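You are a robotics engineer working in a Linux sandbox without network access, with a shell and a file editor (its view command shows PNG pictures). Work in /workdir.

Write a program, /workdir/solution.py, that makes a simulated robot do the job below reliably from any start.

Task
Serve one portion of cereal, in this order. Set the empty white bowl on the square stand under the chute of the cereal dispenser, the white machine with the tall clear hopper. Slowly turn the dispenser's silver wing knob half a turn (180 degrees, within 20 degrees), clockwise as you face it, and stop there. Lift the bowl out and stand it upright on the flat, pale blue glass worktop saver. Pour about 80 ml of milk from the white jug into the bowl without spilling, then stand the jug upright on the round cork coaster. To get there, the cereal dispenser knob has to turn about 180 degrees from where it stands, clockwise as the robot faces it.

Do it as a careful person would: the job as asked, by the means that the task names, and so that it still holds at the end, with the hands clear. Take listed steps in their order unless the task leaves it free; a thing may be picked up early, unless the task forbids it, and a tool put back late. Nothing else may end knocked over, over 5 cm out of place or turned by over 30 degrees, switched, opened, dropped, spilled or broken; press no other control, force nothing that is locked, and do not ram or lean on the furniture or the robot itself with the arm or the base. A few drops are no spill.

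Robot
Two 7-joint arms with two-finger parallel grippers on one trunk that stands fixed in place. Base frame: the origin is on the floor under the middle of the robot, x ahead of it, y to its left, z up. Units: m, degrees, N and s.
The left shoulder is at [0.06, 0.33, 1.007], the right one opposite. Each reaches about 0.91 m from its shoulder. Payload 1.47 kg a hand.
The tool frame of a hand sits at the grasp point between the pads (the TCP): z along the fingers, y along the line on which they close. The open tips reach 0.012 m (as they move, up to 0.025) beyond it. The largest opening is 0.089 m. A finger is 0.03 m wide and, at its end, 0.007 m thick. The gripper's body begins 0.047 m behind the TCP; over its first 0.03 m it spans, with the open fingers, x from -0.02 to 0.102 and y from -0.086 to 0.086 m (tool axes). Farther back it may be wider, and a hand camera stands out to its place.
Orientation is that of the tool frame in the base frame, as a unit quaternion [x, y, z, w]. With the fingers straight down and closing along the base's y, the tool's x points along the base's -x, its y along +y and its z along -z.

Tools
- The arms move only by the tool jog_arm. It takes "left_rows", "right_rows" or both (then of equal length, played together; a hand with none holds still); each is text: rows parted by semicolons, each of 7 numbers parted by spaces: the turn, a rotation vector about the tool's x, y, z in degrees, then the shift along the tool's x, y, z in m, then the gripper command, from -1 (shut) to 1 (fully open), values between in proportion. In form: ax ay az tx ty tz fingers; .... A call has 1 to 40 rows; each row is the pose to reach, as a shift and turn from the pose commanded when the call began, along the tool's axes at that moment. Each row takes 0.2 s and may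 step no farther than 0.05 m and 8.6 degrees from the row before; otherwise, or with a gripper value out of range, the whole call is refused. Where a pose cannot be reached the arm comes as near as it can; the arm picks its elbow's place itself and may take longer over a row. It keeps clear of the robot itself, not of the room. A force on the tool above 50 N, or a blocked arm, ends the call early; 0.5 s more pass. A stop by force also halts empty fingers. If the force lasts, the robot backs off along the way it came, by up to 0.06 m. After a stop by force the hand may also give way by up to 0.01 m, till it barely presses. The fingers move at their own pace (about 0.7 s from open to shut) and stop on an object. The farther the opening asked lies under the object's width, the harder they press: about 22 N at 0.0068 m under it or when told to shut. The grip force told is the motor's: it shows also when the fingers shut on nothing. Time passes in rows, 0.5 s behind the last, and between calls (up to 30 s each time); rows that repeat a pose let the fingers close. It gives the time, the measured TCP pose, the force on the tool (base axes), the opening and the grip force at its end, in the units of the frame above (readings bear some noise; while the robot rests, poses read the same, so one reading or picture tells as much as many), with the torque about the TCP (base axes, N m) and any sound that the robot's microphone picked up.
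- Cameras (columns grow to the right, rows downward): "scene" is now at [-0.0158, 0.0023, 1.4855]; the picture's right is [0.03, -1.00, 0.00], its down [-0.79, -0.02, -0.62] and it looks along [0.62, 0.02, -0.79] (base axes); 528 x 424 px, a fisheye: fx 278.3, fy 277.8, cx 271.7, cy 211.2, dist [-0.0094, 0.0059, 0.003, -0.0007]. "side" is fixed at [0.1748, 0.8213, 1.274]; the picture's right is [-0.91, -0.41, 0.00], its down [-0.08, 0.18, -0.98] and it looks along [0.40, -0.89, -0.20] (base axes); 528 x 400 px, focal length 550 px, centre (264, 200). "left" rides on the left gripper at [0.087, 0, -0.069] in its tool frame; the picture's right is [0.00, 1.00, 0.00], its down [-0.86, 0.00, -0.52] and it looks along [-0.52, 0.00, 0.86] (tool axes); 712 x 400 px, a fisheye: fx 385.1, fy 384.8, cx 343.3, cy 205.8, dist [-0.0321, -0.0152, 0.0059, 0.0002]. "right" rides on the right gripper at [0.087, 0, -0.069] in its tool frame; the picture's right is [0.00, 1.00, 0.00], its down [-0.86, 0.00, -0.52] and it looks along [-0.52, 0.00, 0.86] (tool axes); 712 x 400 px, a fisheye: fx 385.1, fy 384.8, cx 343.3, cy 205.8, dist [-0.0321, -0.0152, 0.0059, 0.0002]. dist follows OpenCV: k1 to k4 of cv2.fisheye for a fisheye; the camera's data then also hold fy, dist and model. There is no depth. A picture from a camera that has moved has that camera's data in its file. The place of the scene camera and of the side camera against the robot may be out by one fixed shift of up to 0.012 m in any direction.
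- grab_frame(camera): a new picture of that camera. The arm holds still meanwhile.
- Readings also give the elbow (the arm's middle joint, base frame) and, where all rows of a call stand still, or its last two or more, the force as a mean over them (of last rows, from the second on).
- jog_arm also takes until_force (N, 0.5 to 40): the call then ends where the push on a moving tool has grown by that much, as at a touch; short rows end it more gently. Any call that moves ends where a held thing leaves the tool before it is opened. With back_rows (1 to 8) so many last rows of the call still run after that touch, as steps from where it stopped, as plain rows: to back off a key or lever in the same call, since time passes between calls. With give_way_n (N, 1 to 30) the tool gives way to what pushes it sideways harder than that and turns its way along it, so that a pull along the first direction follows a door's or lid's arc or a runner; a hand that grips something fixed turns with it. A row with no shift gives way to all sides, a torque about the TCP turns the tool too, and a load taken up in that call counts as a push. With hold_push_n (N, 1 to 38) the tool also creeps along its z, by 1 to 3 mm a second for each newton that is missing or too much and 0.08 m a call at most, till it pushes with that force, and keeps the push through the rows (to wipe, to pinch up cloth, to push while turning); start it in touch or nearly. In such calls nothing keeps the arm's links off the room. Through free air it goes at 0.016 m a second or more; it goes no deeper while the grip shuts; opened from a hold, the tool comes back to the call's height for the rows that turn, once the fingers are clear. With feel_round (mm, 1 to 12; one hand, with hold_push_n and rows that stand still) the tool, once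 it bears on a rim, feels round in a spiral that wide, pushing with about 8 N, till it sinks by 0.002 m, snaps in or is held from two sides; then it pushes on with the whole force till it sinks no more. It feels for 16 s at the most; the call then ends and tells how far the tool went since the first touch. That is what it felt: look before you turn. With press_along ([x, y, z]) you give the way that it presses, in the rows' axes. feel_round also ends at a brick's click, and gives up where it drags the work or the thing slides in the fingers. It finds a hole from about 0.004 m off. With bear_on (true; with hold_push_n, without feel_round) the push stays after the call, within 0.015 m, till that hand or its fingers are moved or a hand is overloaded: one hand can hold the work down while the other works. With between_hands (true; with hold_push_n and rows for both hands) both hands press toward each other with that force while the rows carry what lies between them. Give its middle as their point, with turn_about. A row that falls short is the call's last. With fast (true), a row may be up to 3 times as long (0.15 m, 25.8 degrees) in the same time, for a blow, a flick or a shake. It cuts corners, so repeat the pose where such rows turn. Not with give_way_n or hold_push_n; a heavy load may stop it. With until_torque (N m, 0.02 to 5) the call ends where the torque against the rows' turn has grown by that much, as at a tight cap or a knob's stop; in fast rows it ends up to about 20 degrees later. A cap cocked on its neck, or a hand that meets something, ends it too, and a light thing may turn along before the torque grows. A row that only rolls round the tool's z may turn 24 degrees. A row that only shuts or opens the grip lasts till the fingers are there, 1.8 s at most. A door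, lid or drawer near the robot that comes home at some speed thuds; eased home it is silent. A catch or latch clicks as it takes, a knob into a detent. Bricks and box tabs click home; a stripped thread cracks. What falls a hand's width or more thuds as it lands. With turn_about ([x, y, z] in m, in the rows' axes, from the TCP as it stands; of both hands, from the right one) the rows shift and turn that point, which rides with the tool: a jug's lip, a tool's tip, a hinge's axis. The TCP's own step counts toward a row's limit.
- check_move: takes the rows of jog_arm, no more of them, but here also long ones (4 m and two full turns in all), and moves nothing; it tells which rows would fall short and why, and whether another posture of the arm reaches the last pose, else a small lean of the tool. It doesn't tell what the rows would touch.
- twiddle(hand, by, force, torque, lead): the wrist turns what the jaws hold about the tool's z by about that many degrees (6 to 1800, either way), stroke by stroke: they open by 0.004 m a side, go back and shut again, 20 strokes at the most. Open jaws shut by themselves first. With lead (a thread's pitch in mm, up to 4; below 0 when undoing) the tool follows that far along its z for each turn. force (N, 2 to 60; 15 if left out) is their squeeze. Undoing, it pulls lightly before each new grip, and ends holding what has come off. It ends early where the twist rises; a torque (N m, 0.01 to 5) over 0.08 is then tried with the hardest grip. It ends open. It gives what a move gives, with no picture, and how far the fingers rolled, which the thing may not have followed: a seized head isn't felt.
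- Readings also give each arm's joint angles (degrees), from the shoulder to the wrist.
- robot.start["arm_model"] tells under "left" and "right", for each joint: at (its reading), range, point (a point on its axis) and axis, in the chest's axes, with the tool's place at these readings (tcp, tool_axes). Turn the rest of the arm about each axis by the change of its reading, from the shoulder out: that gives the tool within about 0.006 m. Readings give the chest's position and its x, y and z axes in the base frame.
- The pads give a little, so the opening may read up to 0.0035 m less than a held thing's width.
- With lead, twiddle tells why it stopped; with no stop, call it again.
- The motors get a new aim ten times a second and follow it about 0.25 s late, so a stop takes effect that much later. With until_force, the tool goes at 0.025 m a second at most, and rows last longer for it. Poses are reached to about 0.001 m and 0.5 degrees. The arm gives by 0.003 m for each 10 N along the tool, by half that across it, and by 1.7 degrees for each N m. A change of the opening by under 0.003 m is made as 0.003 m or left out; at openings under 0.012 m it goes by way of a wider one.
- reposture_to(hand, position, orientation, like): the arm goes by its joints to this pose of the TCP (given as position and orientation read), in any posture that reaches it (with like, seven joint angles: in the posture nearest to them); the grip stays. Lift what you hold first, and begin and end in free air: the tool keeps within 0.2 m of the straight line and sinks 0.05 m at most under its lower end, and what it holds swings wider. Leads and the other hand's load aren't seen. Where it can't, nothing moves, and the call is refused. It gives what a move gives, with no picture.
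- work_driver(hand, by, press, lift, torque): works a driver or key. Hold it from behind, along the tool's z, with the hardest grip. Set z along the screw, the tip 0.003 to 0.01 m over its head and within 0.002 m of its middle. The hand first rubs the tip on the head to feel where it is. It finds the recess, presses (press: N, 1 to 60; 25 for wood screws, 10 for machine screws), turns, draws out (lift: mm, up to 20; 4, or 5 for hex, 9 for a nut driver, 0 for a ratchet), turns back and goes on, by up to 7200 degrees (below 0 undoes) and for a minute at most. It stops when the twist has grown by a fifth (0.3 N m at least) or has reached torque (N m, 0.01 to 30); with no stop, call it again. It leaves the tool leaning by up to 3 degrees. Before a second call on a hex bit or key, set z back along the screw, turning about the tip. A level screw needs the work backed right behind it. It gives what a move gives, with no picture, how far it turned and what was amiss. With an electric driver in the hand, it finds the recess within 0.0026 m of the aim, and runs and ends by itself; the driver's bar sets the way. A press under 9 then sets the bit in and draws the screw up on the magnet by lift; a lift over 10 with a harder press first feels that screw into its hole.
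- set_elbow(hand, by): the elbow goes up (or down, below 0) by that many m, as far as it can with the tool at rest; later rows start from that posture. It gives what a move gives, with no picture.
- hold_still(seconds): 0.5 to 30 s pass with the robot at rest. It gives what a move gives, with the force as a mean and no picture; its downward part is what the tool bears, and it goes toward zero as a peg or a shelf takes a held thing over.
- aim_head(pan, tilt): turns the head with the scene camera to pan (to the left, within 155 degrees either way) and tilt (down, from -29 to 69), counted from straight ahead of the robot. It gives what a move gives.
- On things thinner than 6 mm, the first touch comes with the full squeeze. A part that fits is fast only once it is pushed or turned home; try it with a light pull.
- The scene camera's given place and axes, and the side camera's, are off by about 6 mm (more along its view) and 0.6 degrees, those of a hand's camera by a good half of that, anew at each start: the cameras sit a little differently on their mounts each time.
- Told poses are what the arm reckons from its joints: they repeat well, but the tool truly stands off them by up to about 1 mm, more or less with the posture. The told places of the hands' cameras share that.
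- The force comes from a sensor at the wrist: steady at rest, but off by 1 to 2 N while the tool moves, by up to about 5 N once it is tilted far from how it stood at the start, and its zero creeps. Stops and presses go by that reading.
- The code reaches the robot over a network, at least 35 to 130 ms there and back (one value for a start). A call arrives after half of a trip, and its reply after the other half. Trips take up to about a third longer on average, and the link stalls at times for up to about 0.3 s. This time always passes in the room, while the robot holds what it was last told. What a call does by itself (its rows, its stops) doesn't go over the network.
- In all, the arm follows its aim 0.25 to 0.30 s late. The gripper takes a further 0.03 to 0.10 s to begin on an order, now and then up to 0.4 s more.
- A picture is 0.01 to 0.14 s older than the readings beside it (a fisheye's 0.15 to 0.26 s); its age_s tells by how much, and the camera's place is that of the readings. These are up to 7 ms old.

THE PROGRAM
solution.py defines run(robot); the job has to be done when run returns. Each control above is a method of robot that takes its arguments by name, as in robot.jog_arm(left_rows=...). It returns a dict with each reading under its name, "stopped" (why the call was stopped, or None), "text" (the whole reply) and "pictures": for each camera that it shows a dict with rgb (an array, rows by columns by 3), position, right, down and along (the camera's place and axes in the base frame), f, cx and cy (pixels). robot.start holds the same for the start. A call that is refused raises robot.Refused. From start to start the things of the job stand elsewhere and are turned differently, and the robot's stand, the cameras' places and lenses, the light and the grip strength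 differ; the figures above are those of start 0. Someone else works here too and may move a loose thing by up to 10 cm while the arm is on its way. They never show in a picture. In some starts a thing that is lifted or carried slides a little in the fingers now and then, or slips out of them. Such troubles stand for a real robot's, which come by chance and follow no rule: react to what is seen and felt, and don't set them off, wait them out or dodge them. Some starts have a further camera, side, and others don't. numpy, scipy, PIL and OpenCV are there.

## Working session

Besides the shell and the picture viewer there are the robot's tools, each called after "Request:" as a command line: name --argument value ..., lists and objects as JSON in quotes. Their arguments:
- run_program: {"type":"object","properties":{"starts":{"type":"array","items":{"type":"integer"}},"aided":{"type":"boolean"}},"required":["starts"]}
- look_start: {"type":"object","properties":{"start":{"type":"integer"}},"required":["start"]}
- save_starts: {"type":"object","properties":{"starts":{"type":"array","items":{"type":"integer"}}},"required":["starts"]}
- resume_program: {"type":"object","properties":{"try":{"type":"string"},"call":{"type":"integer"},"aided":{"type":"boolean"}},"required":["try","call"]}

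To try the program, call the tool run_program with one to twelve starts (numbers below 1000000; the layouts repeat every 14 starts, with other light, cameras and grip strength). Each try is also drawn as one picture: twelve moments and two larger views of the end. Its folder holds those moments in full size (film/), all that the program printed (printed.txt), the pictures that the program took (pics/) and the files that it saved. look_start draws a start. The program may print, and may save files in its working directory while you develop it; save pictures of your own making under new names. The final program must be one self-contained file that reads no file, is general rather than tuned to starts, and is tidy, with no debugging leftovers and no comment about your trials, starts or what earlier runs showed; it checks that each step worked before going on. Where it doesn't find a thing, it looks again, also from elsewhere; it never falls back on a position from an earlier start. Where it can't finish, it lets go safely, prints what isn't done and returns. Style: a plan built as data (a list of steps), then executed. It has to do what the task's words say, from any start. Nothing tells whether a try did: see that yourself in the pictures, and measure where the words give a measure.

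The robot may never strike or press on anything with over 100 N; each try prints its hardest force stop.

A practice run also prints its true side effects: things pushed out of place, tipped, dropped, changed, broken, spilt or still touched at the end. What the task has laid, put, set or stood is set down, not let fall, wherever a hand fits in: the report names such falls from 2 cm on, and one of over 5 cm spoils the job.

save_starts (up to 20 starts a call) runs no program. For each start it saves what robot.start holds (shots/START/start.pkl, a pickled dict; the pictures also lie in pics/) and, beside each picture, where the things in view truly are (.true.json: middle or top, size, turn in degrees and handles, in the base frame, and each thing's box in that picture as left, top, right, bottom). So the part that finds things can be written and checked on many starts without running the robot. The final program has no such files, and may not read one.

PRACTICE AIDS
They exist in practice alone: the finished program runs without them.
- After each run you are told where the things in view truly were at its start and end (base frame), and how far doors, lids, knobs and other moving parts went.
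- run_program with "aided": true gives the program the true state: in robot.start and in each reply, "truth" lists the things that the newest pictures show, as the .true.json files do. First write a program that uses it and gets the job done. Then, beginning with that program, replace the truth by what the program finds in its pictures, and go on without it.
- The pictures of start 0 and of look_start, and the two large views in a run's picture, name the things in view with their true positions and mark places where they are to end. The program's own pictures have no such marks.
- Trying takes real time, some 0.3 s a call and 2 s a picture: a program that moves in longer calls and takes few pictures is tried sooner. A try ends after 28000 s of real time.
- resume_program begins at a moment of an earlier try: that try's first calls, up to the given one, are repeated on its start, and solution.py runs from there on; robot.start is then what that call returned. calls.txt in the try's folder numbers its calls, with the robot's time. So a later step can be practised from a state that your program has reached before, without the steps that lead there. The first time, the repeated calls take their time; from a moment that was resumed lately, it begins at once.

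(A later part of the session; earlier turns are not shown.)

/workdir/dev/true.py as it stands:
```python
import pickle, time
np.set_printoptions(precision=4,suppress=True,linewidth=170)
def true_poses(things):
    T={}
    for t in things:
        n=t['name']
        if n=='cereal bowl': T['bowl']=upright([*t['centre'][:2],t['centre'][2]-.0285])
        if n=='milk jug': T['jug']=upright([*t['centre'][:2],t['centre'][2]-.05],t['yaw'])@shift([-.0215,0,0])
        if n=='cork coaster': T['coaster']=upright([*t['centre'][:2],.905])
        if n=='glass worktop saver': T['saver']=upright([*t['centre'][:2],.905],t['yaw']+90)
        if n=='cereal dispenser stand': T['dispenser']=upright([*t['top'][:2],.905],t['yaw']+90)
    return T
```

```bash
cd /workdir && ls && ls src dev runs && wc -l src/*.py && cat dev/build.sh && cat src/a_geometry.py
```

```text
__pycache__
dev
pics
runs
shots
solution.py
src
start0
dev:
ba.pkl
ba.py
base.py
build.sh
e1.py
e2.py
e3.py
e4.py
e5.py
e6.py
lay.py
lib.py
log.py
m.sh
mont.py
scene_a.png
scene_b.png
side_a.png
t.png
t1.png
t1.py
t10.py
t11.py
t12.py
t13.py
t14.py
t15.py
t16.py
t17.py
t2.py
t3.py
t4.py
t5.py
t6.py
t7.py
t8.py
t9.py
true.py

runs:
002_start0
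003_start0
004_start0
005_start0
006_start0
007_start21
007_start22
007_start23
007_start24
007_start25
007_start26

src:
a_geometry.py
b_vision.py
c_arms.py
d_kitchen.py
e_routes.py
f_steps.py
  198 src/a_geometry.py
  295 src/b_vision.py
  242 src/c_arms.py
  121 src/d_kitchen.py
  184 src/e_routes.py
  412 src/f_steps.py
 1452 total
#!/bin/bash
cd /workdir; if [ "$1" = final ]; then cat src/*.py > solution.py; else cat src/*.py dev/true.py dev/log.py $@ > solution.py; fi; python3 -m py_compile solution.py; wc -l solution.py
"""Serve a portion of cereal: bowl under the dispenser, half a turn of its knob,
bowl onto the worktop saver, 80 ml of milk from the jug, jug onto the coaster.

Poses are 4 x 4 matrices in the base frame; lengths are in m and angles in degrees.
"""
import copy
import functools
import itertools
from collections import namedtuple

import cv2
import numpy as np
from scipy.ndimage import gaussian_filter1d, map_coordinates
from scipy.spatial import ConvexHull
from scipy.spatial.transform import Rotation

X, Y, Z = np.eye(3)


class Trouble(Exception):
    """A step did not work out."""


class NoWay(Trouble):
    """An arm cannot do this from where the things stand."""


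# ---------------------------------------------------------------- geometry

def unit(v):
    return v / (np.linalg.norm(v, axis=-1, keepdims=True) + 1e-12)


def shift(offset):
    pose = np.eye(4)
    pose[:3, 3] = offset
    return pose


def spin(axis, degrees):
    pose = np.eye(4)
    pose[:3, :3] = Rotation.from_rotvec(axis * degrees, degrees=True).as_matrix()
    return pose


def upright(position, yaw=0.0):
    return shift(position) @ spin(Z, yaw)


def place_of(pose):
    return pose[:3, 3].copy()


def yaw_of(pose):
    return float(np.degrees(np.arctan2(pose[1, 0] - pose[0, 1], pose[0, 0] + pose[1, 1])))


def tilt_of(pose):
    return float(np.degrees(np.arccos(np.clip(pose[2, 2], -1, 1))))


def bearing(vector):
    return float(np.degrees(np.arctan2(vector[1], vector[0])))


def wrapped(degrees):
    return (degrees + 180) % 360 - 180


def inverse(pose):
    return np.linalg.inv(pose)


def moved(pose, points):
    return points @ pose[:3, :3].T + pose[:3, 3]


def apart(a, b):
    """Level distance between two poses."""
    return float(np.linalg.norm(a[:2, 3] - b[:2, 3]))


def turn_between(a, b):
    """Rotation vector in degrees, about a's axes, that takes a to b."""
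    return Rotation.from_matrix(a[:3, :3].T @ b[:3, :3]).as_rotvec(degrees=True)


def nudged(pose, change):
    """The pose shifted by change[:3] and turned about its origin by change[3:]."""
    out = pose.copy()
    out[:3, :3] = Rotation.from_rotvec(change[3:], degrees=True).as_matrix() @ pose[:3, :3]
    out[:3, 3] += change[:3]
    return out


def between(waypoints, step, angle):
    """Poses along the waypoints (without the first), at most step and angle apart."""
    poses = []
    for a, b in zip(waypoints, waypoints[1:]):
        way, turn = place_of(b) - place_of(a), turn_between(a, b)
        count = int(max(1, np.ceil(np.linalg.norm(way) / step), np.ceil(np.linalg.norm(turn) / angle)))
        poses += [shift(way * i / count) @ a @ spin(turn, i / count) for i in range(1, count + 1)]
    return poses


def pointing(heading, pitch):
    """Tool pose with the fingers along a heading, pitched down, and the camera on top."""
    return spin(Z, heading) @ spin(Y, 90 + pitch) @ spin(Z, 180)


# ---------------------------------------------------------------- shapes
# A shape is a list of convex parts, each given by points. A thing's origin is the
# middle of its foot.

def block(xs, ys, zs):
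    return np.array(list(itertools.product(xs, ys, zs)), float)


def lathe(profile, at=(0.0, 0.0), count=64):
    """Points of a round part with this (radius, height) profile."""
    a = np.linspace(0, 2 * np.pi, count, endpoint=False)
    return np.vstack([np.column_stack([at[0] + r * np.cos(a), at[1] + r * np.sin(a), np.full(count, z)])
                      for r, z in profile])


BALL = unit(np.vstack([lathe([(np.cos(a), np.sin(a)) for a in np.radians([-60, -30, 0, 30, 60])], count=12),
                       Z, -Z]))


def rod(a, b, radius):
    return np.vstack([BALL * radius + a, BALL * radius + b])


WORKTOP = 0.905

BOWL_RADIUS, BOWL_HEIGHT, BOWL_FOOT = 0.075, 0.057, 0.034
BOWL_LEAN = 27                      # of its wall at the rim
BOWL = [lathe([(BOWL_FOOT, 0.0), (0.0578, 0.024), (BOWL_RADIUS, 0.055), (0.074, BOWL_HEIGHT - 0.0005)])]

# The jug's handle lies along its x and its spout along its y.
JUG_RADIUS, JUG_HEIGHT, JUG_FOOT = 0.0382, 0.1008, 0.0322
JUG_FLOOR, JUG_INSIDE = 0.004, (0.0292, 0.06)      # inner radius at the foot, and its growth with height
LIP = np.array([0.0, 0.0455, JUG_HEIGHT])
HANDLE_PATH = [(0.036, 0, 0.086), (0.066, 0, 0.086), (0.0717, 0, 0.078),
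               (0.0717, 0, 0.033), (0.066, 0, 0.0264), (0.034, 0, 0.0264)]
JUG = [lathe([(JUG_FOOT - 0.002, 0.0), (JUG_FOOT, 0.003), (JUG_RADIUS, 0.0998), (0.0372, JUG_HEIGHT)]),
       np.vstack([lathe([(0.008, 0.0998), (0.007, JUG_HEIGHT)], at=(0, 0.038), count=24),
                  block((-0.0215, 0.0215), (0.0315,), (JUG_HEIGHT,)), [[0, 0.036, 0.07]]]),
       *(rod(a, b, 0.006) for a, b in zip(HANDLE_PATH, HANDLE_PATH[1:]))]

# The dispenser's origin lies under its chute; its knob faces along -x.
STAND_TOP = 0.011
KNOB = np.array([-0.059, 0.0, 0.159])          # middle of the wing's front edge
STAND = block((-0.0847, 0.114), (-0.0845, 0.0845), (0.0025, 0.0095))
COLUMN = block((0.085, 0.115), (-0.029, 0.029), (STAND_TOP, 0.24))
HOUSING = block((-0.033, 0.085), (-0.034, 0.034), (0.13, 0.19))
WING = block((KNOB[0], -0.033), (-0.0055, 0.0055), (KNOB[2] - 0.025, KNOB[2] + 0.025))
HOPPER = lathe([(0.025, 0.19), (0.063, 0.245), (0.063, 0.39)], at=(0.01, 0), count=24)

SAVER_TOP, COASTER_TOP, COASTER_RADIUS = 0.0045, 0.006, 0.0468
SAVER = [block((-0.14, 0.14), (-0.2, 0.2), (0.002, SAVER_TOP))]
COASTER = [lathe([(COASTER_RADIUS, 0.0), (COASTER_RADIUS, COASTER_TOP)])]

SHAPES = {"bowl": BOWL, "jug": JUG, "saver": SAVER, "coaster": COASTER,
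          "dispenser": [STAND, COLUMN, HOUSING, WING, HOPPER]}
UPRIGHTS = {"bowl": BOWL, "jug": JUG, "dispenser": [COLUMN, HOUSING, WING, HOPPER]}
TOPS = {"dispenser": STAND_TOP, "saver": SAVER_TOP, "coaster": COASTER_TOP}

OPEN = 0.089


def both_sides(parts):
    return parts + [part * (1, -1, 1) for part in parts]


def finger_parts(opening):
    """Pad, bracket and links of both fingers at this opening, in the tool frame."""
    half = opening / 2
    tip = np.interp(opening, (0, 0.035, 0.07, OPEN), (0.0245, 0.024, 0.0185, 0.012))
    knuckle = np.interp(opening, (0, OPEN), (0.05, 0.086)), np.interp(opening, (0, OPEN), (-0.038, -0.073))
    parts = [block((-0.015, 0.015), (half, half + 0.007), (tip - 0.04, tip)),
             block((-0.009, 0.009), (half + 0.007, half + 0.015), (tip - 0.05, tip - 0.011)),
             np.vstack([block((-0.016, 0.016), (half + 0.002, half + 0.02), (tip - 0.04, tip - 0.056)),
                        block((-0.01, 0.01), (0.02, knuckle[0]), (knuckle[1],))])]
    return both_sides(parts)


# The open fingers' ends, as their own camera sees them, and the links that hide their roots.
FINGER_ENDS = both_sides([block((-0.0137, 0.0137), (0.0441, 0.045), (-0.03, 0.0103)),
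                          block((-0.0158, 0.0158), (0.045, 0.0515), (-0.03, 0.0098)),
                          block((-0.0078, 0.0078), (0.0515, 0.0584), (-0.03, 0.0007))])
FINGER_LINKS = both_sides([block((-0.02, 0.02), (0.04, 0.075), (-0.06, -0.023))])

PALM = np.vstack([block((-0.021, 0.021), (-0.05, 0.05), (-0.047,)),
                  block((-0.028, 0.028), (-0.053, 0.053), (-0.075,)),
                  block((-0.038, 0.038), (-0.045, 0.045), (-0.15,))])
PALM_BOX = block((-0.059, -0.03), (-0.018, 0.018), (-0.122, -0.084))
HAND_CAMERA = np.vstack([block((0.075, 0.111), (-0.013, 0.013), (-0.1, -0.07)), [[0.037, 0, -0.125]]])
```

```bash
cd /workdir && cat src/b_vision.py
```

```text
# ---------------------------------------------------------------- seeing

Sighting = namedtuple("Sighting", "pose support seen")   # shares of the outline: on an edge, in view


class View:
    """A picture, its camera, and a mask of the pixels that nothing known covers."""

    def __init__(self, picture, mount_error=np.eye(4)):
        told = shift(picture["position"])
        axes = np.column_stack([picture["right"], picture["down"], picture["along"]])
        told[:3, :3] = Rotation.from_matrix(axes).as_matrix()
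        self.camera = told @ mount_error
        self.focal = np.array([picture["f"], picture.get("fy", picture["f"])])
        self.centre = np.array([picture["cx"], picture["cy"]])
        self.dist = picture.get("dist")
        rgb = np.asarray(picture["rgb"], np.float32)
        self.light = rgb.mean(axis=2)
        self.warmth = cv2.GaussianBlur((rgb[..., 0] - rgb[..., 2]) / (rgb[..., 0] + rgb[..., 2] + 30), (0, 0), 0.8)
        self.free = np.zeros(self.light.shape, np.uint8)
        self.free[3:-3, 3:-3] = 1
        self.pale = np.zeros_like(self.free)         # where a white thing need not stand out

    def pixels(self, points):
        local = (points - self.camera[:3, 3]) @ self.camera[:3, :3]
        radius = np.hypot(local[..., 0], local[..., 1]) + 1e-12
        angle = np.arctan2(radius, local[..., 2])
        if self.dist is None:
            spread = np.tan(np.minimum(angle, 1.5))
        else:
            spread = angle * np.polyval([*self.dist[::-1], 1.0], np.minimum(angle, 1.4) ** 2)
        return self.centre + self.focal * local[..., :2] * (spread / radius)[..., None]

    def distance(self, points):
        return float(np.linalg.norm(points.mean(axis=0) - self.camera[:3, 3]))

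    def scale(self, points):
        """Pixels to the metre, about these points."""
        return self.focal[0] / self.distance(points)

    def is_free(self, uv):
        return lookup(self.free, uv) > 0

    def hull(self, points):
        """The closed outline of a convex part as points in space, and its flat picture."""
        rays = points - self.camera[:3, 3]
        ahead = unit(unit(rays).mean(axis=0))
        across = unit(np.cross(ahead, (0.3, 0.5, 0.81)))
        axes = np.column_stack([across, np.cross(ahead, across)])
        flat = rays @ axes / np.maximum(rays @ ahead, 1e-4)[:, None]
        order = cv2.convexHull((flat * 1000).astype(np.float32), returnPoints=False)[:, 0]
        order = np.append(order, order[0])
        return points[order], flat[order]

    def rim(self, points, spacing):
        """Points along a convex part's outline, about spacing pixels apart, with their tangents."""
        corners, flat = self.hull(points)
        along = np.append(0, np.cumsum(np.linalg.norm(np.diff(flat, axis=0), axis=1) + 1e-9))
        count = int(np.clip(along[-1] * self.focal[0] / spacing, 8, 400))
        at = (np.arange(count) + 0.5) * along[-1] / count
        leg = np.searchsorted(along, at) - 1
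        legs = corners[leg + 1] - corners[leg]
        return corners[leg] + legs * ((at - along[leg]) / np.diff(along)[leg])[:, None], unit(legs)

    def cover(self, parts, pose=np.eye(4), grow=0):
        """Mask of the pixels that these parts fill."""
        mask = np.zeros_like(self.free)
        for part in parts:
            points = moved(pose, part)
            if (unit(points - self.camera[:3, 3]) @ self.camera[:3, 2]).min() > -0.3:
                uv = self.pixels(self.rim(points, 6)[0])
                cv2.fillPoly(mask, [np.round(uv).astype(np.int32)], 1)
        return (cv2.dilate if grow > 0 else cv2.erode)(mask, np.ones((2 * abs(grow) + 1,) * 2, np.uint8))

    def without(self, fronts, backs=()):
        """This view with the parts in front masked, and the edges of those behind."""
        view = copy.copy(self)
        view.free = self.free & (1 - self.cover(fronts, grow=3))
        for part in backs:
            view.free &= 1 - self.cover([part], grow=2) + self.cover([part], grow=-2)
        return view

    def outline(self, parts, pose, spacing=4, blockers=()):
        """Points of a shape's outer outline and their outward normals in the picture."""
        rims = [self.rim(moved(pose, part), spacing) for part in parts]
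        polygons = [self.pixels(points).astype(np.float32) for points, _ in rims]
        polygons += [self.pixels(self.rim(moved(pose, part), spacing)[0]).astype(np.float32) for part in blockers]
        kept_points, kept_normals = [], []
        for i, (points, tangents) in enumerate(rims):
            uv = polygons[i].astype(float)
            normals = unit(self.pixels(points + 1e-4 * tangents) - self.pixels(points))[:, ::-1] * (1, -1)
            normals *= np.sign(np.sum(normals * (uv - uv.mean(axis=0))))
            keep = np.ones(len(uv), bool)
            for j, polygon in enumerate(polygons):
                if j != i:
                    probes = uv + 1.5 * normals
                    near = np.all((probes > polygon.min(axis=0)) & (probes < polygon.max(axis=0)), axis=1)
                    for k in np.flatnonzero(near & keep):
                        keep[k] = cv2.pointPolygonTest(polygon, tuple(probes[k]), False) < 0
            kept_points.append(points[keep])
            kept_normals.append(normals[keep])
        return np.vstack(kept_points), np.vstack(kept_normals)


def lookup(image, uv):
    u = np.clip(np.rint(uv[..., 0]), 0, image.shape[1] - 1).astype(int)
    v = np.clip(np.rint(uv[..., 1]), 0, image.shape[0] - 1).astype(int)
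    return image[v, u]


def smooth_lookup(image, uv):
    return map_coordinates(image, [uv[..., 1], uv[..., 0]], order=1, mode="nearest")


# How a thing stands out from what lies round it: (lighter, darker, warmer, cooler).
WHITE, CORK, GLASS, BLACK = (1, 0.35, 2.5, 0), (0.4, 0.2, 2.5, 0), (1, 0, 0, 1.5), (0, 1, 0, 0)
Look = namedtuple("Look", "parts blockers tone")
LOOKS = {"bowl": Look(BOWL, [], WHITE), "jug": Look(JUG, [], WHITE),
         "saver": Look(SAVER, [], GLASS), "coaster": Look(COASTER, [], CORK),
         "dispenser": Look([STAND], [COLUMN, HOUSING, WING, HOPPER], WHITE)}


def contrast(tone, lighter, warmer):
    return (np.maximum(tone[0] * lighter, -tone[1] * lighter)
            + np.maximum(tone[2] * warmer, -tone[3] * warmer))


def find_edges(view, uv, normals, reach, tone):
    """For each outline point, the offset along its normal to the best edge and that edge's strength."""
    steps = np.arange(-reach - 2, reach + 2.01, 0.5)
    lines = uv[:, None] + steps[:, None] * normals[:, None]
    light = smooth_lookup(view.light, lines)
    fall = -gaussian_filter1d(light, 1.6, order=1) * 6 / (light.max(axis=1, keepdims=True) + 10)
    cooling = -gaussian_filter1d(smooth_lookup(view.warmth, lines), 1.6, order=1) * 6
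    response = contrast(tone, fall, cooling)
    peaks = np.zeros_like(response)
    inner = response[:, 1:-1]
    peaks[:, 1:-1] = inner * ((inner >= response[:, :-2]) & (inner >= response[:, 2:]))
    peaks *= (np.abs(steps) <= reach) * view.is_free(lines)
    best = np.clip(np.argmax(peaks * np.exp(-0.5 * (steps / reach) ** 2), axis=1), 1, len(steps) - 2)
    rows = np.arange(len(uv))
    a, b, c = (response[rows, best + k] for k in (-1, 0, 1))
    offsets = steps[best] + 0.25 * np.clip((c - a) / np.maximum(2 * b - a - c, 1e-6), -1, 1)
    return offsets, peaks[rows, best]


def fit(view, look, guess, slack):
    """Settle a shape's outline onto the picture's edges.

    slack says how far the pose is likely to be off, in its three shifts and three turns.
    """
    slack = np.asarray(slack, float)
    axes = np.diag(slack)[slack > 0]
    change = np.zeros(len(axes))
    widest = np.clip(2 * slack[:3].max() * view.scale(moved(guess, look.parts[0])), 4, 28)
    for reach in (*np.geomspace(widest, 2, 7), None):
        pose = nudged(guess, change @ axes)
        points, normals = view.outline(look.parts, pose, blockers=look.blockers)
        uv = view.pixels(points)
        shown = view.is_free(uv)
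        if shown.sum() < 10:
            return Sighting(pose, 0.0, 0.0)
        points, normals, uv = points[shown], normals[shown], uv[shown]
        offsets, strength = find_edges(view, uv, normals, reach or 2, look.tone)
        weight = np.clip(strength / 0.25, 0, 1)
        if reach is None:
            hits = weight * (np.abs(offsets) < 1.5)
            counted = np.where(lookup(view.pale, uv + 2 * normals), hits, 1).sum()
            return Sighting(pose, float(hits.sum() / (counted + 1)), float(counted / len(shown)))
        own = moved(inverse(pose), points)
        slopes = np.column_stack([
            np.sum((view.pixels(moved(nudged(pose, 0.01 * axis), own)) - uv) * normals, axis=1) / 0.01
            for axis in axes])
        step = np.zeros(len(axes))
        for _ in range(5):
            trust = 0.5 * weight / (1 + ((offsets - slopes @ step) / (0.3 * reach)) ** 2)
            step = np.linalg.solve(slopes.T @ (trust[:, None] * slopes) + np.eye(len(axes)),
                                   slopes.T @ (trust * offsets) - change)
        change += step


class Scorer:
    """Rates how well an outline, shifted about on the worktop, lies on blurred edges."""

    def __init__(self, view, look, blur):
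        self.view, self.look = view, look
        light = np.log(cv2.GaussianBlur(view.light, (0, 0), blur) + 15)
        warmth = cv2.GaussianBlur(view.warmth, (0, 0), blur)
        self.slopes = np.dstack([*np.gradient(light)[::-1], *np.gradient(warmth)[::-1]]) * -2.5 * (blur + 0.5)

    def rate(self, pose, offsets, spacing):
        points, normals = self.view.outline(self.look.parts, pose, spacing, self.look.blockers)
        if len(points) < 6:
            return np.zeros(len(offsets))
        uv = self.view.pixels(points + offsets[:, None])
        slopes, shown = lookup(self.slopes, uv), self.view.is_free(uv)
        tangents = normals[:, ::-1] * (1, -1)
        across = contrast(self.look.tone, (slopes[..., :2] * normals).sum(-1), (slopes[..., 2:] * normals).sum(-1))
        askew = np.abs((slopes[..., :2] * tangents).sum(-1))
        merit = np.maximum(across - askew, 0)
        return (merit / (merit + 0.3) * shown).sum(axis=1) / (shown.sum(axis=1) + 0.15 * len(points) + 3)


def search(view, look, guesses, span, keep=4):
    """The likeliest poses within span of any of the guesses."""
    scale = view.scale(np.array([place_of(guess) for guess in guesses]))
    blur = float(np.clip(0.0025 * scale, 1.2, 4))
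    step = 1.4 * blur / scale
    grid = np.arange(-np.ceil(span / step), np.ceil(span / step) + 1) * step
    offsets = block(grid, grid, (0,))
    scorer = Scorer(view, look, blur)
    rated = []
    for guess in guesses:
        scores = scorer.rate(guess, offsets, 2.5 * blur)
        for _ in range(keep):
            best = np.argmax(scores)
            rated.append((scores[best], shift(offsets[best]) @ guess))
            scores[np.linalg.norm(offsets - offsets[best], axis=1) < 0.02] = 0
    chosen = []
    for _, pose in sorted(rated, key=lambda entry: -entry[0]):
        if all(apart(pose, other) > 0.02 for other in chosen):
            chosen.append(pose)
    return chosen[:keep]


def likely_turns(view, look, pose):
    """The pose turned to the two yaws at which the outline suits the picture best."""
    scale = view.scale(pose[None, :3, 3])
    blur = float(np.clip(0.002 * scale, 0.8, 4))
    scorer, offsets = Scorer(view, look, blur), block((-1, 0, 1), (-1, 0, 1), (0,)) * blur / scale
    turns = [pose @ spin(Z, yaw) for yaw in range(0, 360, 10)]
    scores = np.array([scorer.rate(turned, offsets, 2 * blur).max() for turned in turns])
    scores *= (scores >= np.roll(scores, 1)) & (scores >= np.roll(scores, -1))
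    return [turns[i] for i in np.argsort(-scores)[:2]]


def mount_error(view, look, pose, slack):
    """How the camera truly sits against its told place, from a thing whose pose is known; None if unseen."""
    own = inverse(view.camera) @ pose
    centred = copy.copy(view)
    centred.camera = np.eye(4)
    placed = Look([moved(own, part) for part in look.parts], [moved(own, part) for part in look.blockers], look.tone)
    sighting = fit(centred, placed, np.eye(4), slack)
    return inverse(sighting.pose) if sighting.support > 0.55 else None


def inner_radius(height):
    return JUG_INSIDE[0] + JUG_INSIDE[1] * height


def milk_level(view, jug):
    """Height of the dark line where the milk meets the jug's inner wall; None if there is no clear one."""
    heights = np.arange(JUG_FLOOR, 0.082, 0.00025)
    wall = lathe([(inner_radius(height), height) for height in heights], count=120).reshape(len(heights), -1, 3)
    eye = moved(inverse(jug), view.camera[:3, 3])
    through_mouth = wall + (eye - wall) * ((JUG_HEIGHT - wall[..., 2:]) / (eye[2] - wall[..., 2:]))
    uv = view.pixels(moved(jug, wall))
    shown = view.is_free(uv) & (np.linalg.norm(through_mouth[..., :2], axis=2) < inner_radius(JUG_HEIGHT) - 0.003)
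    light = np.log(smooth_lookup(view.light, uv) + 10)
    dip = gaussian_filter1d(light, 16, axis=0, mode="nearest") - gaussian_filter1d(light, 3, axis=0, mode="nearest")
    depth = (np.clip(dip, -0.15, 0.15) * shown).sum(axis=1) / (shown.sum(axis=1) + 5)
    best = np.argmax(depth)
    return float(heights[best]) if depth[best] > 0.025 else None


def milk_below(tilt, point):
    """ml that the jug holds under the level plane through this point of it, when tilted to its spout."""
    across, heights = np.arange(-0.036, 0.036, 0.0002), np.arange(JUG_FLOOR, JUG_HEIGHT, 0.0002)[:, None] + 0.0001
    chords = 2 * np.sqrt(np.maximum(inner_radius(heights) ** 2 - across ** 2, 0))
    above = (heights - point[2]) * np.cos(np.radians(tilt)) - (across - point[1]) * np.sin(np.radians(tilt))
    return float(chords[above < 0].sum() * 0.0002 ** 2 * 1e6)


def wing_angle(view, dispenser):
    """Angle of the knob's wing from upright, clockwise from the front; None if it does not stand out."""
    angles, lengths = np.arange(-90, 90), np.linspace(-0.019, 0.019, 20)
    section = block((KNOB[0] + 0.002,), np.linspace(-0.009, 0.009, 25), lengths) - KNOB * X
    ridges = []
    for angle in angles:
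        points = moved(dispenser @ shift(KNOB) @ spin(X, angle), section)
        light = np.log(smooth_lookup(view.light, view.pixels(points)) + 20).reshape(25, -1)
        ridges.append(np.abs(np.median(np.diff(light, axis=0), axis=1)).sum())
    ridges = gaussian_filter1d(ridges, 2, mode="wrap")
    return float(angles[np.argmax(ridges)]) if ridges.max() > 2 * np.median(ridges) else None


def cereal_share(view, bowl):
    """Share of the bowl's floor that looks golden."""
    floor = view.cover([lathe([(0.045, 0.02), (0.03, 0.008)])], bowl) & view.free
    if floor.sum() < 30:
        return 0.0
    china = np.percentile(view.warmth[view.cover(BOWL, bowl) > 0], 25)
    return float(np.mean(view.warmth[floor > 0] > china + 0.1))
```

```bash
cd /workdir && cat src/c_arms.py src/d_kitchen.py
```

```text
# ---------------------------------------------------------------- room and reach

def edge_points(part, spacing=0.014):
    """Corners of a convex part and points along its edges."""
    hull = ConvexHull(part)
    points = [part[hull.vertices]]
    for face, neighbours in enumerate(hull.neighbors):
        for corner, other in enumerate(neighbours):
            if face < other and hull.equations[face, :3] @ hull.equations[other, :3] < 0.9:
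                a, b = part[np.delete(hull.simplices[face], corner)]
                points.append(np.linspace(a, b, int(np.linalg.norm(b - a) / spacing) + 2)[1:-1])
    return np.vstack(points)


@functools.lru_cache
def hand_points(opening):
    parts = [PALM, PALM_BOX, HAND_CAMERA, lathe([(0.046, -0.16), (0.05, -0.29)], count=8)]
    return np.vstack([edge_points(part) for part in parts] + [edge_points(part, 1) for part in finger_parts(opening)])


BULK = {"bowl": [lathe([(BOWL_FOOT + 0.01, 0), (0.066, 0.033), (0.077, BOWL_HEIGHT)], count=16)],
        "jug": [np.vstack([lathe([(0.034, 0), (0.039, JUG_HEIGHT)], count=12), LIP]),
                block((0.03, 0.081), (-0.006, 0.006), (0.018, 0.092))],
        "dispenser": [COLUMN, HOUSING, WING, HOPPER, lathe([(0.025, 0), (0.025, 0.014)], count=8)[:, ::-1] + KNOB + 0.016 * X]}
SUPPORTS = {"dispenser": [STAND], "saver": SAVER, "coaster": [lathe([(0.048, 0), (0.048, COASTER_TOP)], count=8)]}
# Keep-out zones for the wall and the rest of the kitchen's things, behind and beyond the work place.
KEEP_OUT = {"dispenser": [block((0.28, 1), (-2, 2), (0, 1)), block((0.135, 0.3), (-0.09, 0.09), (0, 0.2))],
            "saver": [block((0.17, 0.3), (-0.3, 0.3), (0, 0.2)), block((-0.07, 0.3), (-0.7, -0.31), (0, 0.26))]}
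COUNTER = block((0.38, 1.2), (-2, 2), (0, WORKTOP))


class Obstacles:
    """Convex parts in the base frame; tells how far points keep from them."""

    def __init__(self, parts):
        self.parts = [(np.unique(ConvexHull(part).equations.round(6), axis=0).astype(np.float32),
                       part.min(axis=0) - 0.12, part.max(axis=0) + 0.12) for part in parts]

    def gap(self, points):
        flat = points.reshape(-1, 3).astype(np.float32)
        gaps = np.full(len(flat), 0.12, np.float32)
        for planes, low, high in self.parts:
            near = np.flatnonzero(np.all((flat > low) & (flat < high), axis=1))
            depth = (planes[:, :3] @ flat[near].T + planes[:, 3:]).max(axis=0, initial=-1)
            gaps[near] = np.minimum(gaps[near], depth)
        return gaps.reshape(points.shape[:-1])

    def sweep(self, poses, points):
        """The least gap of these points at each of the poses."""
        placed = points.astype(np.float32) @ poses[..., :3, :3].swapaxes(-1, -2).astype(np.float32)
        return self.gap(placed + poses[..., None, :3, 3].astype(np.float32)).min(axis=-1)


def subdivided(routes, count):
    """Routes (route, waypoint, 4, 4) with each leg cut into count steps."""
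    a, b = routes[:, :-1], routes[:, 1:]
    share = np.arange(1, count + 1)[:, None] / count
    turns = Rotation.from_matrix((a[..., :3, :3].swapaxes(-1, -2) @ b[..., :3, :3]).reshape(-1, 3, 3)).as_rotvec()
    steps = Rotation.from_rotvec((turns[:, None] * share).reshape(-1, 3)).as_matrix()
    poses = np.repeat(a[:, :, None], count, axis=2)
    poses[..., :3, :3] = poses[..., :3, :3] @ steps.reshape(*poses.shape[:3], 3, 3)
    poses[..., :3, 3] += (b - a)[:, :, None, :3, 3] * share
    return np.concatenate([routes[:, :1], poses.reshape(len(routes), -1, 4, 4)], axis=1)


class Linkage:
    """An arm's kinematics, for many postures at once."""

    LINK_RADIUS = 0.07

    def __init__(self, model, chest):
        self.zero = np.array(model["at"], float)
        self.low, self.high = np.array(model["range"], float).T
        self.points = moved(chest, np.array(model["point"], float))
        self.axes = unit(np.array(model["axis"], float) @ chest[:3, :3].T)
        tool = shift(model["tcp"])
        tool[:3, :3] = Rotation.from_matrix(np.array(model["tool_axes"]).T).as_matrix()
        self.tool = chest @ tool

    def forward(self, postures):
        """Tool poses, joint points and joint axes."""
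        link = np.tile(np.eye(4), (len(postures), 1, 1))
        points, axes = [], []
        for point, axis, angles in zip(self.points, self.axes, np.radians(postures - self.zero).T):
            points.append(link[:, :3, :3] @ point + link[:, :3, 3])
            axes.append(link[:, :3, :3] @ axis)
            cross = np.cross(np.eye(3), axis)
            turn = np.zeros_like(link)
            turn[:, :3, :3] = np.sin(angles)[:, None, None] * cross + (1 - np.cos(angles))[:, None, None] * cross @ cross
            turn[:, :3, 3] = -turn[:, :3, :3] @ point
            link = link + link @ turn
        return link @ self.tool, np.stack(points, axis=1), np.stack(axes, axis=1)

    def solve(self, targets, postures, rounds, tidy=0.0):
        """Postures near the given ones that reach the targets, and by how much they miss.

        tidy draws the elbow up while the tool stays.
        """
        for done in range(rounds + 1):
            tools, points, axes = self.forward(postures)
            twist = np.cross(tools[:, :3, :3], targets[:, :3, :3], axis=1).sum(axis=2) / 2
            angle = np.arctan2(np.linalg.norm(twist, axis=1), ((tools * targets)[:, :3, :3].sum(axis=(1, 2)) - 1) / 2)
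            miss = np.hstack([(targets - tools)[:, :3, 3], 0.3 * unit(twist) * angle[:, None]])
            if done == rounds:
                return postures, np.linalg.norm(miss, axis=1)
            slopes = np.concatenate([np.cross(axes, tools[:, None, :3, 3] - points), 0.3 * axes], axis=2)
            wish = np.zeros_like(postures)
            if tidy and done < rounds - 3:
                wish[:, :3] = tidy * np.cross(axes[:, :3], points[:, 3:4] - points[:, :3])[..., 2]
                miss -= np.einsum("njk,nj->nk", slopes, wish)
            gram = slopes.swapaxes(1, 2) @ slopes + 1e-4 * np.eye(6)
            step = np.degrees(wish + (slopes @ np.linalg.solve(gram, miss[..., None]))[..., 0])
            step /= np.maximum(1, np.abs(step).max(axis=1, keepdims=True) / 25)
            postures = np.clip(postures + step, self.low, self.high)

    def seeds(self, target):
        """Elbow-up postures towards the target, with the wrist wound in different ways."""
        ahead = self.axes[0, 2] * bearing(place_of(target) - self.points[0])
        return np.array([(ahead, 10, 0, 110, forearm, 50, roll)
                         for forearm in (-100, 0, 100) for roll in (-120, 0, 120)], float)

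    def margin(self, postures):
        """Degrees to the nearest joint limit or to the stretched elbow."""
        ends = np.minimum(postures - self.low, self.high - postures).min(axis=-1)
        return np.minimum(ends, postures[..., 3] - 22)

    def bones(self, postures):
        """Points along the middle of upper arm and forearm."""
        tools, points, _ = self.forward(postures)
        wrist = tools[:, :3, 3] - 0.247 * tools[:, :3, 2]
        chain = np.stack([points[:, 1], points[:, 3], points[:, 4], wrist], axis=1)
        return np.concatenate([np.linspace(chain[:, i], chain[:, i + 1], n, axis=1)
                               for i, n in enumerate((4, 7, 2))], axis=1)

    def follow(self, paths, postures, obstacles):
        """Run along paths (path, pose, 4, 4) from the postures; gives each one's cost, or infinity."""
        margin, gap = self.margin(postures), np.full(len(paths), np.inf)
        lurch, travel = np.zeros(len(paths)), np.zeros(len(paths))
        for before, targets in zip(paths.swapaxes(0, 1), paths.swapaxes(0, 1)[1:]):
            following, miss = self.solve(targets, postures, 4, tidy=0.1)
            change = np.abs(following - postures).max(axis=1)
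            stride = np.linalg.norm((targets - before)[:, :3] * (40, 40, 40, 250), axis=(1, 2))
            lurch, travel = np.maximum(lurch, change / (stride + 3)), travel + change
            margin = np.minimum(margin, np.where(miss < 0.003, self.margin(following), -1))
            gap = np.minimum(gap, obstacles.gap(self.bones(following)).min(axis=1) - self.LINK_RADIUS)
            postures = following
        cost = 0.5 * np.maximum(30 - margin, 0) + 3 * lurch + 0.01 * travel + 400 * np.maximum(0.03 - gap, 0)
        return np.where((margin > 4) & (gap > 0.005), cost, np.inf)


# ---------------------------------------------------------------- moving

class Arm:
    """One arm with its gripper and its camera."""

    def __init__(self, robot, readings, side):
        self.robot, self.readings, self.side = robot, readings, side
        self.sign = 1 if side == "left" else -1
        chest = shift(readings["chest position"])
        chest[:3, :3] = np.array(readings["chest axes"]).T
        self.linkage = Linkage(readings["arm_model"][side], chest)
        self.asked_opening = OPEN
        self.load = None                 # name of the thing in the fingers
        self.grip = None                 # how they hold it

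    def reading(self, name):
        return self.readings[f"{self.side}_{name}"]

    @property
    def pose(self):
        pose = shift(self.reading("position"))
        pose[:3, :3] = Rotation.from_quat(self.reading("orientation")).as_matrix()
        return pose

    @property
    def posture(self):
        return np.array(self.reading("joint angles"), float)

    @property
    def opening(self):
        return self.reading("grip_width")

    def call(self, control, **arguments):
        try:
            reply = getattr(self.robot, control)(**arguments)
        except self.robot.Refused as refusal:
            raise Trouble(f"{control} was refused: {refusal}") from None
        self.readings.update(reply)
        return reply

    def rows(self, poses):
        start, fingers = self.pose, np.clip(2 * self.asked_opening / OPEN - 1, -1, 1)
        rows = [(*turn_between(start, pose), *place_of(inverse(start) @ pose), fingers) for pose in poses]
        return {f"{self.side}_rows": "; ".join(" ".join(f"{value:.5f}" for value in row) for row in rows)}

    def jog(self, poses, **options):
        """Play these poses, 0.2 s each. Gives why the arm stopped early, or None."""
        while poses:
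            start = self.pose
            batch = list(itertools.takewhile(lambda pose: np.linalg.norm(turn_between(start, pose)) < 170, poses[:40]))
            stopped = self.call("jog_arm", **self.rows(batch), **options)["stopped"]
            if stopped:
                return stopped
            poses = poses[len(batch):]
        return None

    def move(self, waypoints, speed=0.15, rate=35, **options):
        """Go along straight legs through the waypoints, starting and stopping gently."""
        fine = [self.pose] + between([self.pose, *waypoints], speed * 0.05, rate * 0.05)
        marks = [0, 1, 3, 6, *range(10, len(fine) - 7, 4), *(len(fine) - 1 - k for k in (6, 3, 1, 0))]
        stopped = self.jog([fine[i] for i in sorted(set(marks)) if 0 < i < len(fine)], **options)
        if stopped:
            raise Trouble(f"the {self.side} arm {stopped}")
        if (np.linalg.norm(place_of(self.pose) - place_of(fine[-1])) > 0.007
                or np.linalg.norm(turn_between(self.pose, fine[-1])) > 3):
            raise Trouble(f"the {self.side} arm fell short of its goal")

    def fingers(self, opening):
        self.asked_opening = opening
        self.jog([self.pose])

    def swing(self, posture, pose):
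        """Go to the posture by the joints, in hops short enough to keep near that line."""
        hops = int(np.ceil(np.abs(posture - self.posture).max() / 80 + 1e-6))
        vias = np.linspace(self.posture, posture, hops + 1)[1:]
        for via, tool in zip(vias, [*self.linkage.forward(vias)[0][:-1], pose]):
            reply = self.call("reposture_to", hand=self.side, position=place_of(tool).tolist(), like=via.tolist(),
                              orientation=Rotation.from_matrix(tool[:3, :3]).as_quat().tolist())
            if reply["stopped"]:
                raise Trouble(f"the {self.side} arm {reply['stopped']}")

    def finger_parts(self):
        return [moved(self.pose, part) for part in finger_parts(self.opening)]

    def parts(self):
        """Convex parts of the arm and its hand, in the base frame."""
        bones = self.linkage.bones(self.posture[None])[0]
        hand = [PALM, PALM_BOX, HAND_CAMERA, rod((0, 0, -0.17), (0, 0, -0.25), 0.055)]
        return ([moved(self.pose, part) for part in hand] + self.finger_parts()
                + [rod(a, b, 0.075) for a, b in zip(bones[::3], bones[3::3])])


# ---------------------------------------------------------------- keeping track of things

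THINGS = ("saver", "dispenser", "coaster", "bowl", "jug")
PORTABLE = ("bowl", "jug")
YAW_SLACK = {"saver": 3, "dispenser": 3, "coaster": 0, "bowl": 0, "jug": 8}
BODIES = {**LOOKS, "jug": Look(JUG[:1], [], WHITE)}        # what is searched for
FINGERS = Look(FINGER_ENDS, FINGER_LINKS, BLACK)
STRAY = 0.13                                               # how far a thing may have been moved
HEAD = {"pan": 0, "tilt": 40}
WORK_PLACE = [upright((x, y, WORKTOP)) for x in (0.52, 0.72) for y in np.arange(-0.6, 0.61, 0.2)]


def merit(sighting):
    return sighting.support * min(1.0, sighting.seen / 0.45)


class Kitchen:
    """The robot, and what it knows about the things of the job."""

    def __init__(self, robot):
        readings = dict(robot.start)
        self.arms = {side: Arm(robot, readings, side) for side in ("left", "right")}
        self.call = self.arms["left"].call
        self.mount_errors = {camera: np.eye(4) for camera in ("scene", *self.arms)}
        self.things = {}                 # name: pose
        self.doubt = {}                  # name: how far that pose may be off
        self.turned = 0.0                # of the knob
        self.milk = []                   # ml in the jug, before the first pour and after each one

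    def view(self, camera):
        picture = self.call("grab_frame", camera=camera)["pictures"][camera]
        view = View(picture, self.mount_errors[camera])
        view.own_arm = self.arms.get(camera)
        return view

    def floor(self, point):
        """Height of what a thing at this point stands on."""
        tops = [WORKTOP]
        for name, (part,) in SUPPORTS.items():
            if name in self.things:
                own = moved(inverse(self.things[name]), point)[:2]
                if np.all((own > part[:, :2].min(axis=0) - 0.01) & (own < part[:, :2].max(axis=0) + 0.01)):
                    tops.append(WORKTOP + TOPS[name])
        return max(tops)

    def standing(self, pose):
        """The pose set upright on what is under it."""
        return upright((*pose[:2, 3], self.floor(place_of(pose))), yaw_of(pose))

    def view_of(self, name, view):
        """The view without whatever may hide this thing or be mistaken for it."""
        others = {other: pose for other, pose in self.things.items() if other != name}
        fronts = [moved(pose, part) for other, pose in others.items() for part in UPRIGHTS.get(other, [])]
        backs = [moved(pose, SHAPES[other][0]) for other, pose in others.items() if other in TOPS]
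        if name in PORTABLE and name in self.things:
            distance = view.distance(moved(self.things[name], SHAPES[name][0]))
            backs += [part for part in fronts if view.distance(part) >= distance]
            fronts = [part for part in fronts if view.distance(part) < distance]
        for arm in self.arms.values():
            fronts += arm.finger_parts() if arm is view.own_arm else arm.parts()
        view = view.without(fronts, backs)
        if "dispenser" in others:
            view.pale = view.cover([STAND, COLUMN], others["dispenser"])
        return view

    def track(self, name, view, guess, tilt=0.0):
        """Fit a thing's outline from about this pose."""
        level = max(0.005, 0.011 * view.distance(guess[None, :3, 3]))
        height = 0.0007 + 0.001 * tilt
        return fit(view, LOOKS[name], guess, (level, level, height, tilt, tilt, YAW_SLACK[name]))

    def seek(self, name, view, guesses, span):
        """The best sighting of a thing within span of the guesses."""
        sightings = []
        for pose in search(view, BODIES[name], guesses, span):
            pose = self.standing(pose) if name in PORTABLE else pose
            if name == "jug":
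                pose = fit(view, BODIES[name], pose, (0.005, 0.005, 0, 0, 0, 0)).pose
            for turned in likely_turns(view, LOOKS[name], pose) if name == "jug" else [pose]:
                sightings.append(self.track(name, view, self.track(name, view, turned).pose))
        best = max(sightings, key=merit)
        if name in PORTABLE and 0.3 < merit(best) < 0.8:
            askew = self.track(name, view, best.pose, tilt=5)
            best = askew if merit(askew) > merit(best) + 0.15 else best
        return best

    def spot(self, name, view):
        """Look for a thing in a view and note where it is. Gives whether it was seen."""
        view, known = self.view_of(name, view), self.things.get(name)
        yaws = (-20, -10, 0, 10, 20) if name in ("saver", "dispenser") else (0,)
        if known is None:
            best = self.seek(name, view, [pose @ spin(Z, yaw) for pose in WORK_PLACE for yaw in yaws], 0.11)
        else:
            best = self.track(name, view, known)
            if best.support < 0.85 or best.seen < 0.3:
                other = self.seek(name, view, [known @ spin(Z, yaw) for yaw in yaws], STRAY)
                best = other if merit(other) > max(merit(best) + 0.1, 0.7) else best
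        if merit(best) < 0.55:
            return False
        doubt = 0.002 + 0.01 * view.distance(best.pose[None, :3, 3])
        if known is None or doubt < 1.2 * self.doubt[name] or apart(known, best.pose) > doubt + self.doubt[name]:
            self.things[name], self.doubt[name] = best.pose, doubt
        return True

    def glance(self, names, cameras):
        """Look for these things with one camera after another. Gives those that stayed unseen."""
        for camera in cameras:
            if names:
                view = self.view(camera)
                names = [name for name in names if not self.spot(name, view)]
        return names

    def obstacles(self, arm=None, leaving_out=None, ground=True):
        """What an arm has to keep clear of."""
        tables = (BULK, KEEP_OUT, SUPPORTS) if ground else (BULK, KEEP_OUT)
        parts = [moved(pose, part) for name, pose in self.things.items() if name != leaving_out
                 for table in tables for part in table.get(name, [])]
        parts += [part for other in self.arms.values() if other is not arm for part in other.parts()[:4]]
        return Obstacles(parts + [COUNTER] * ground)
```

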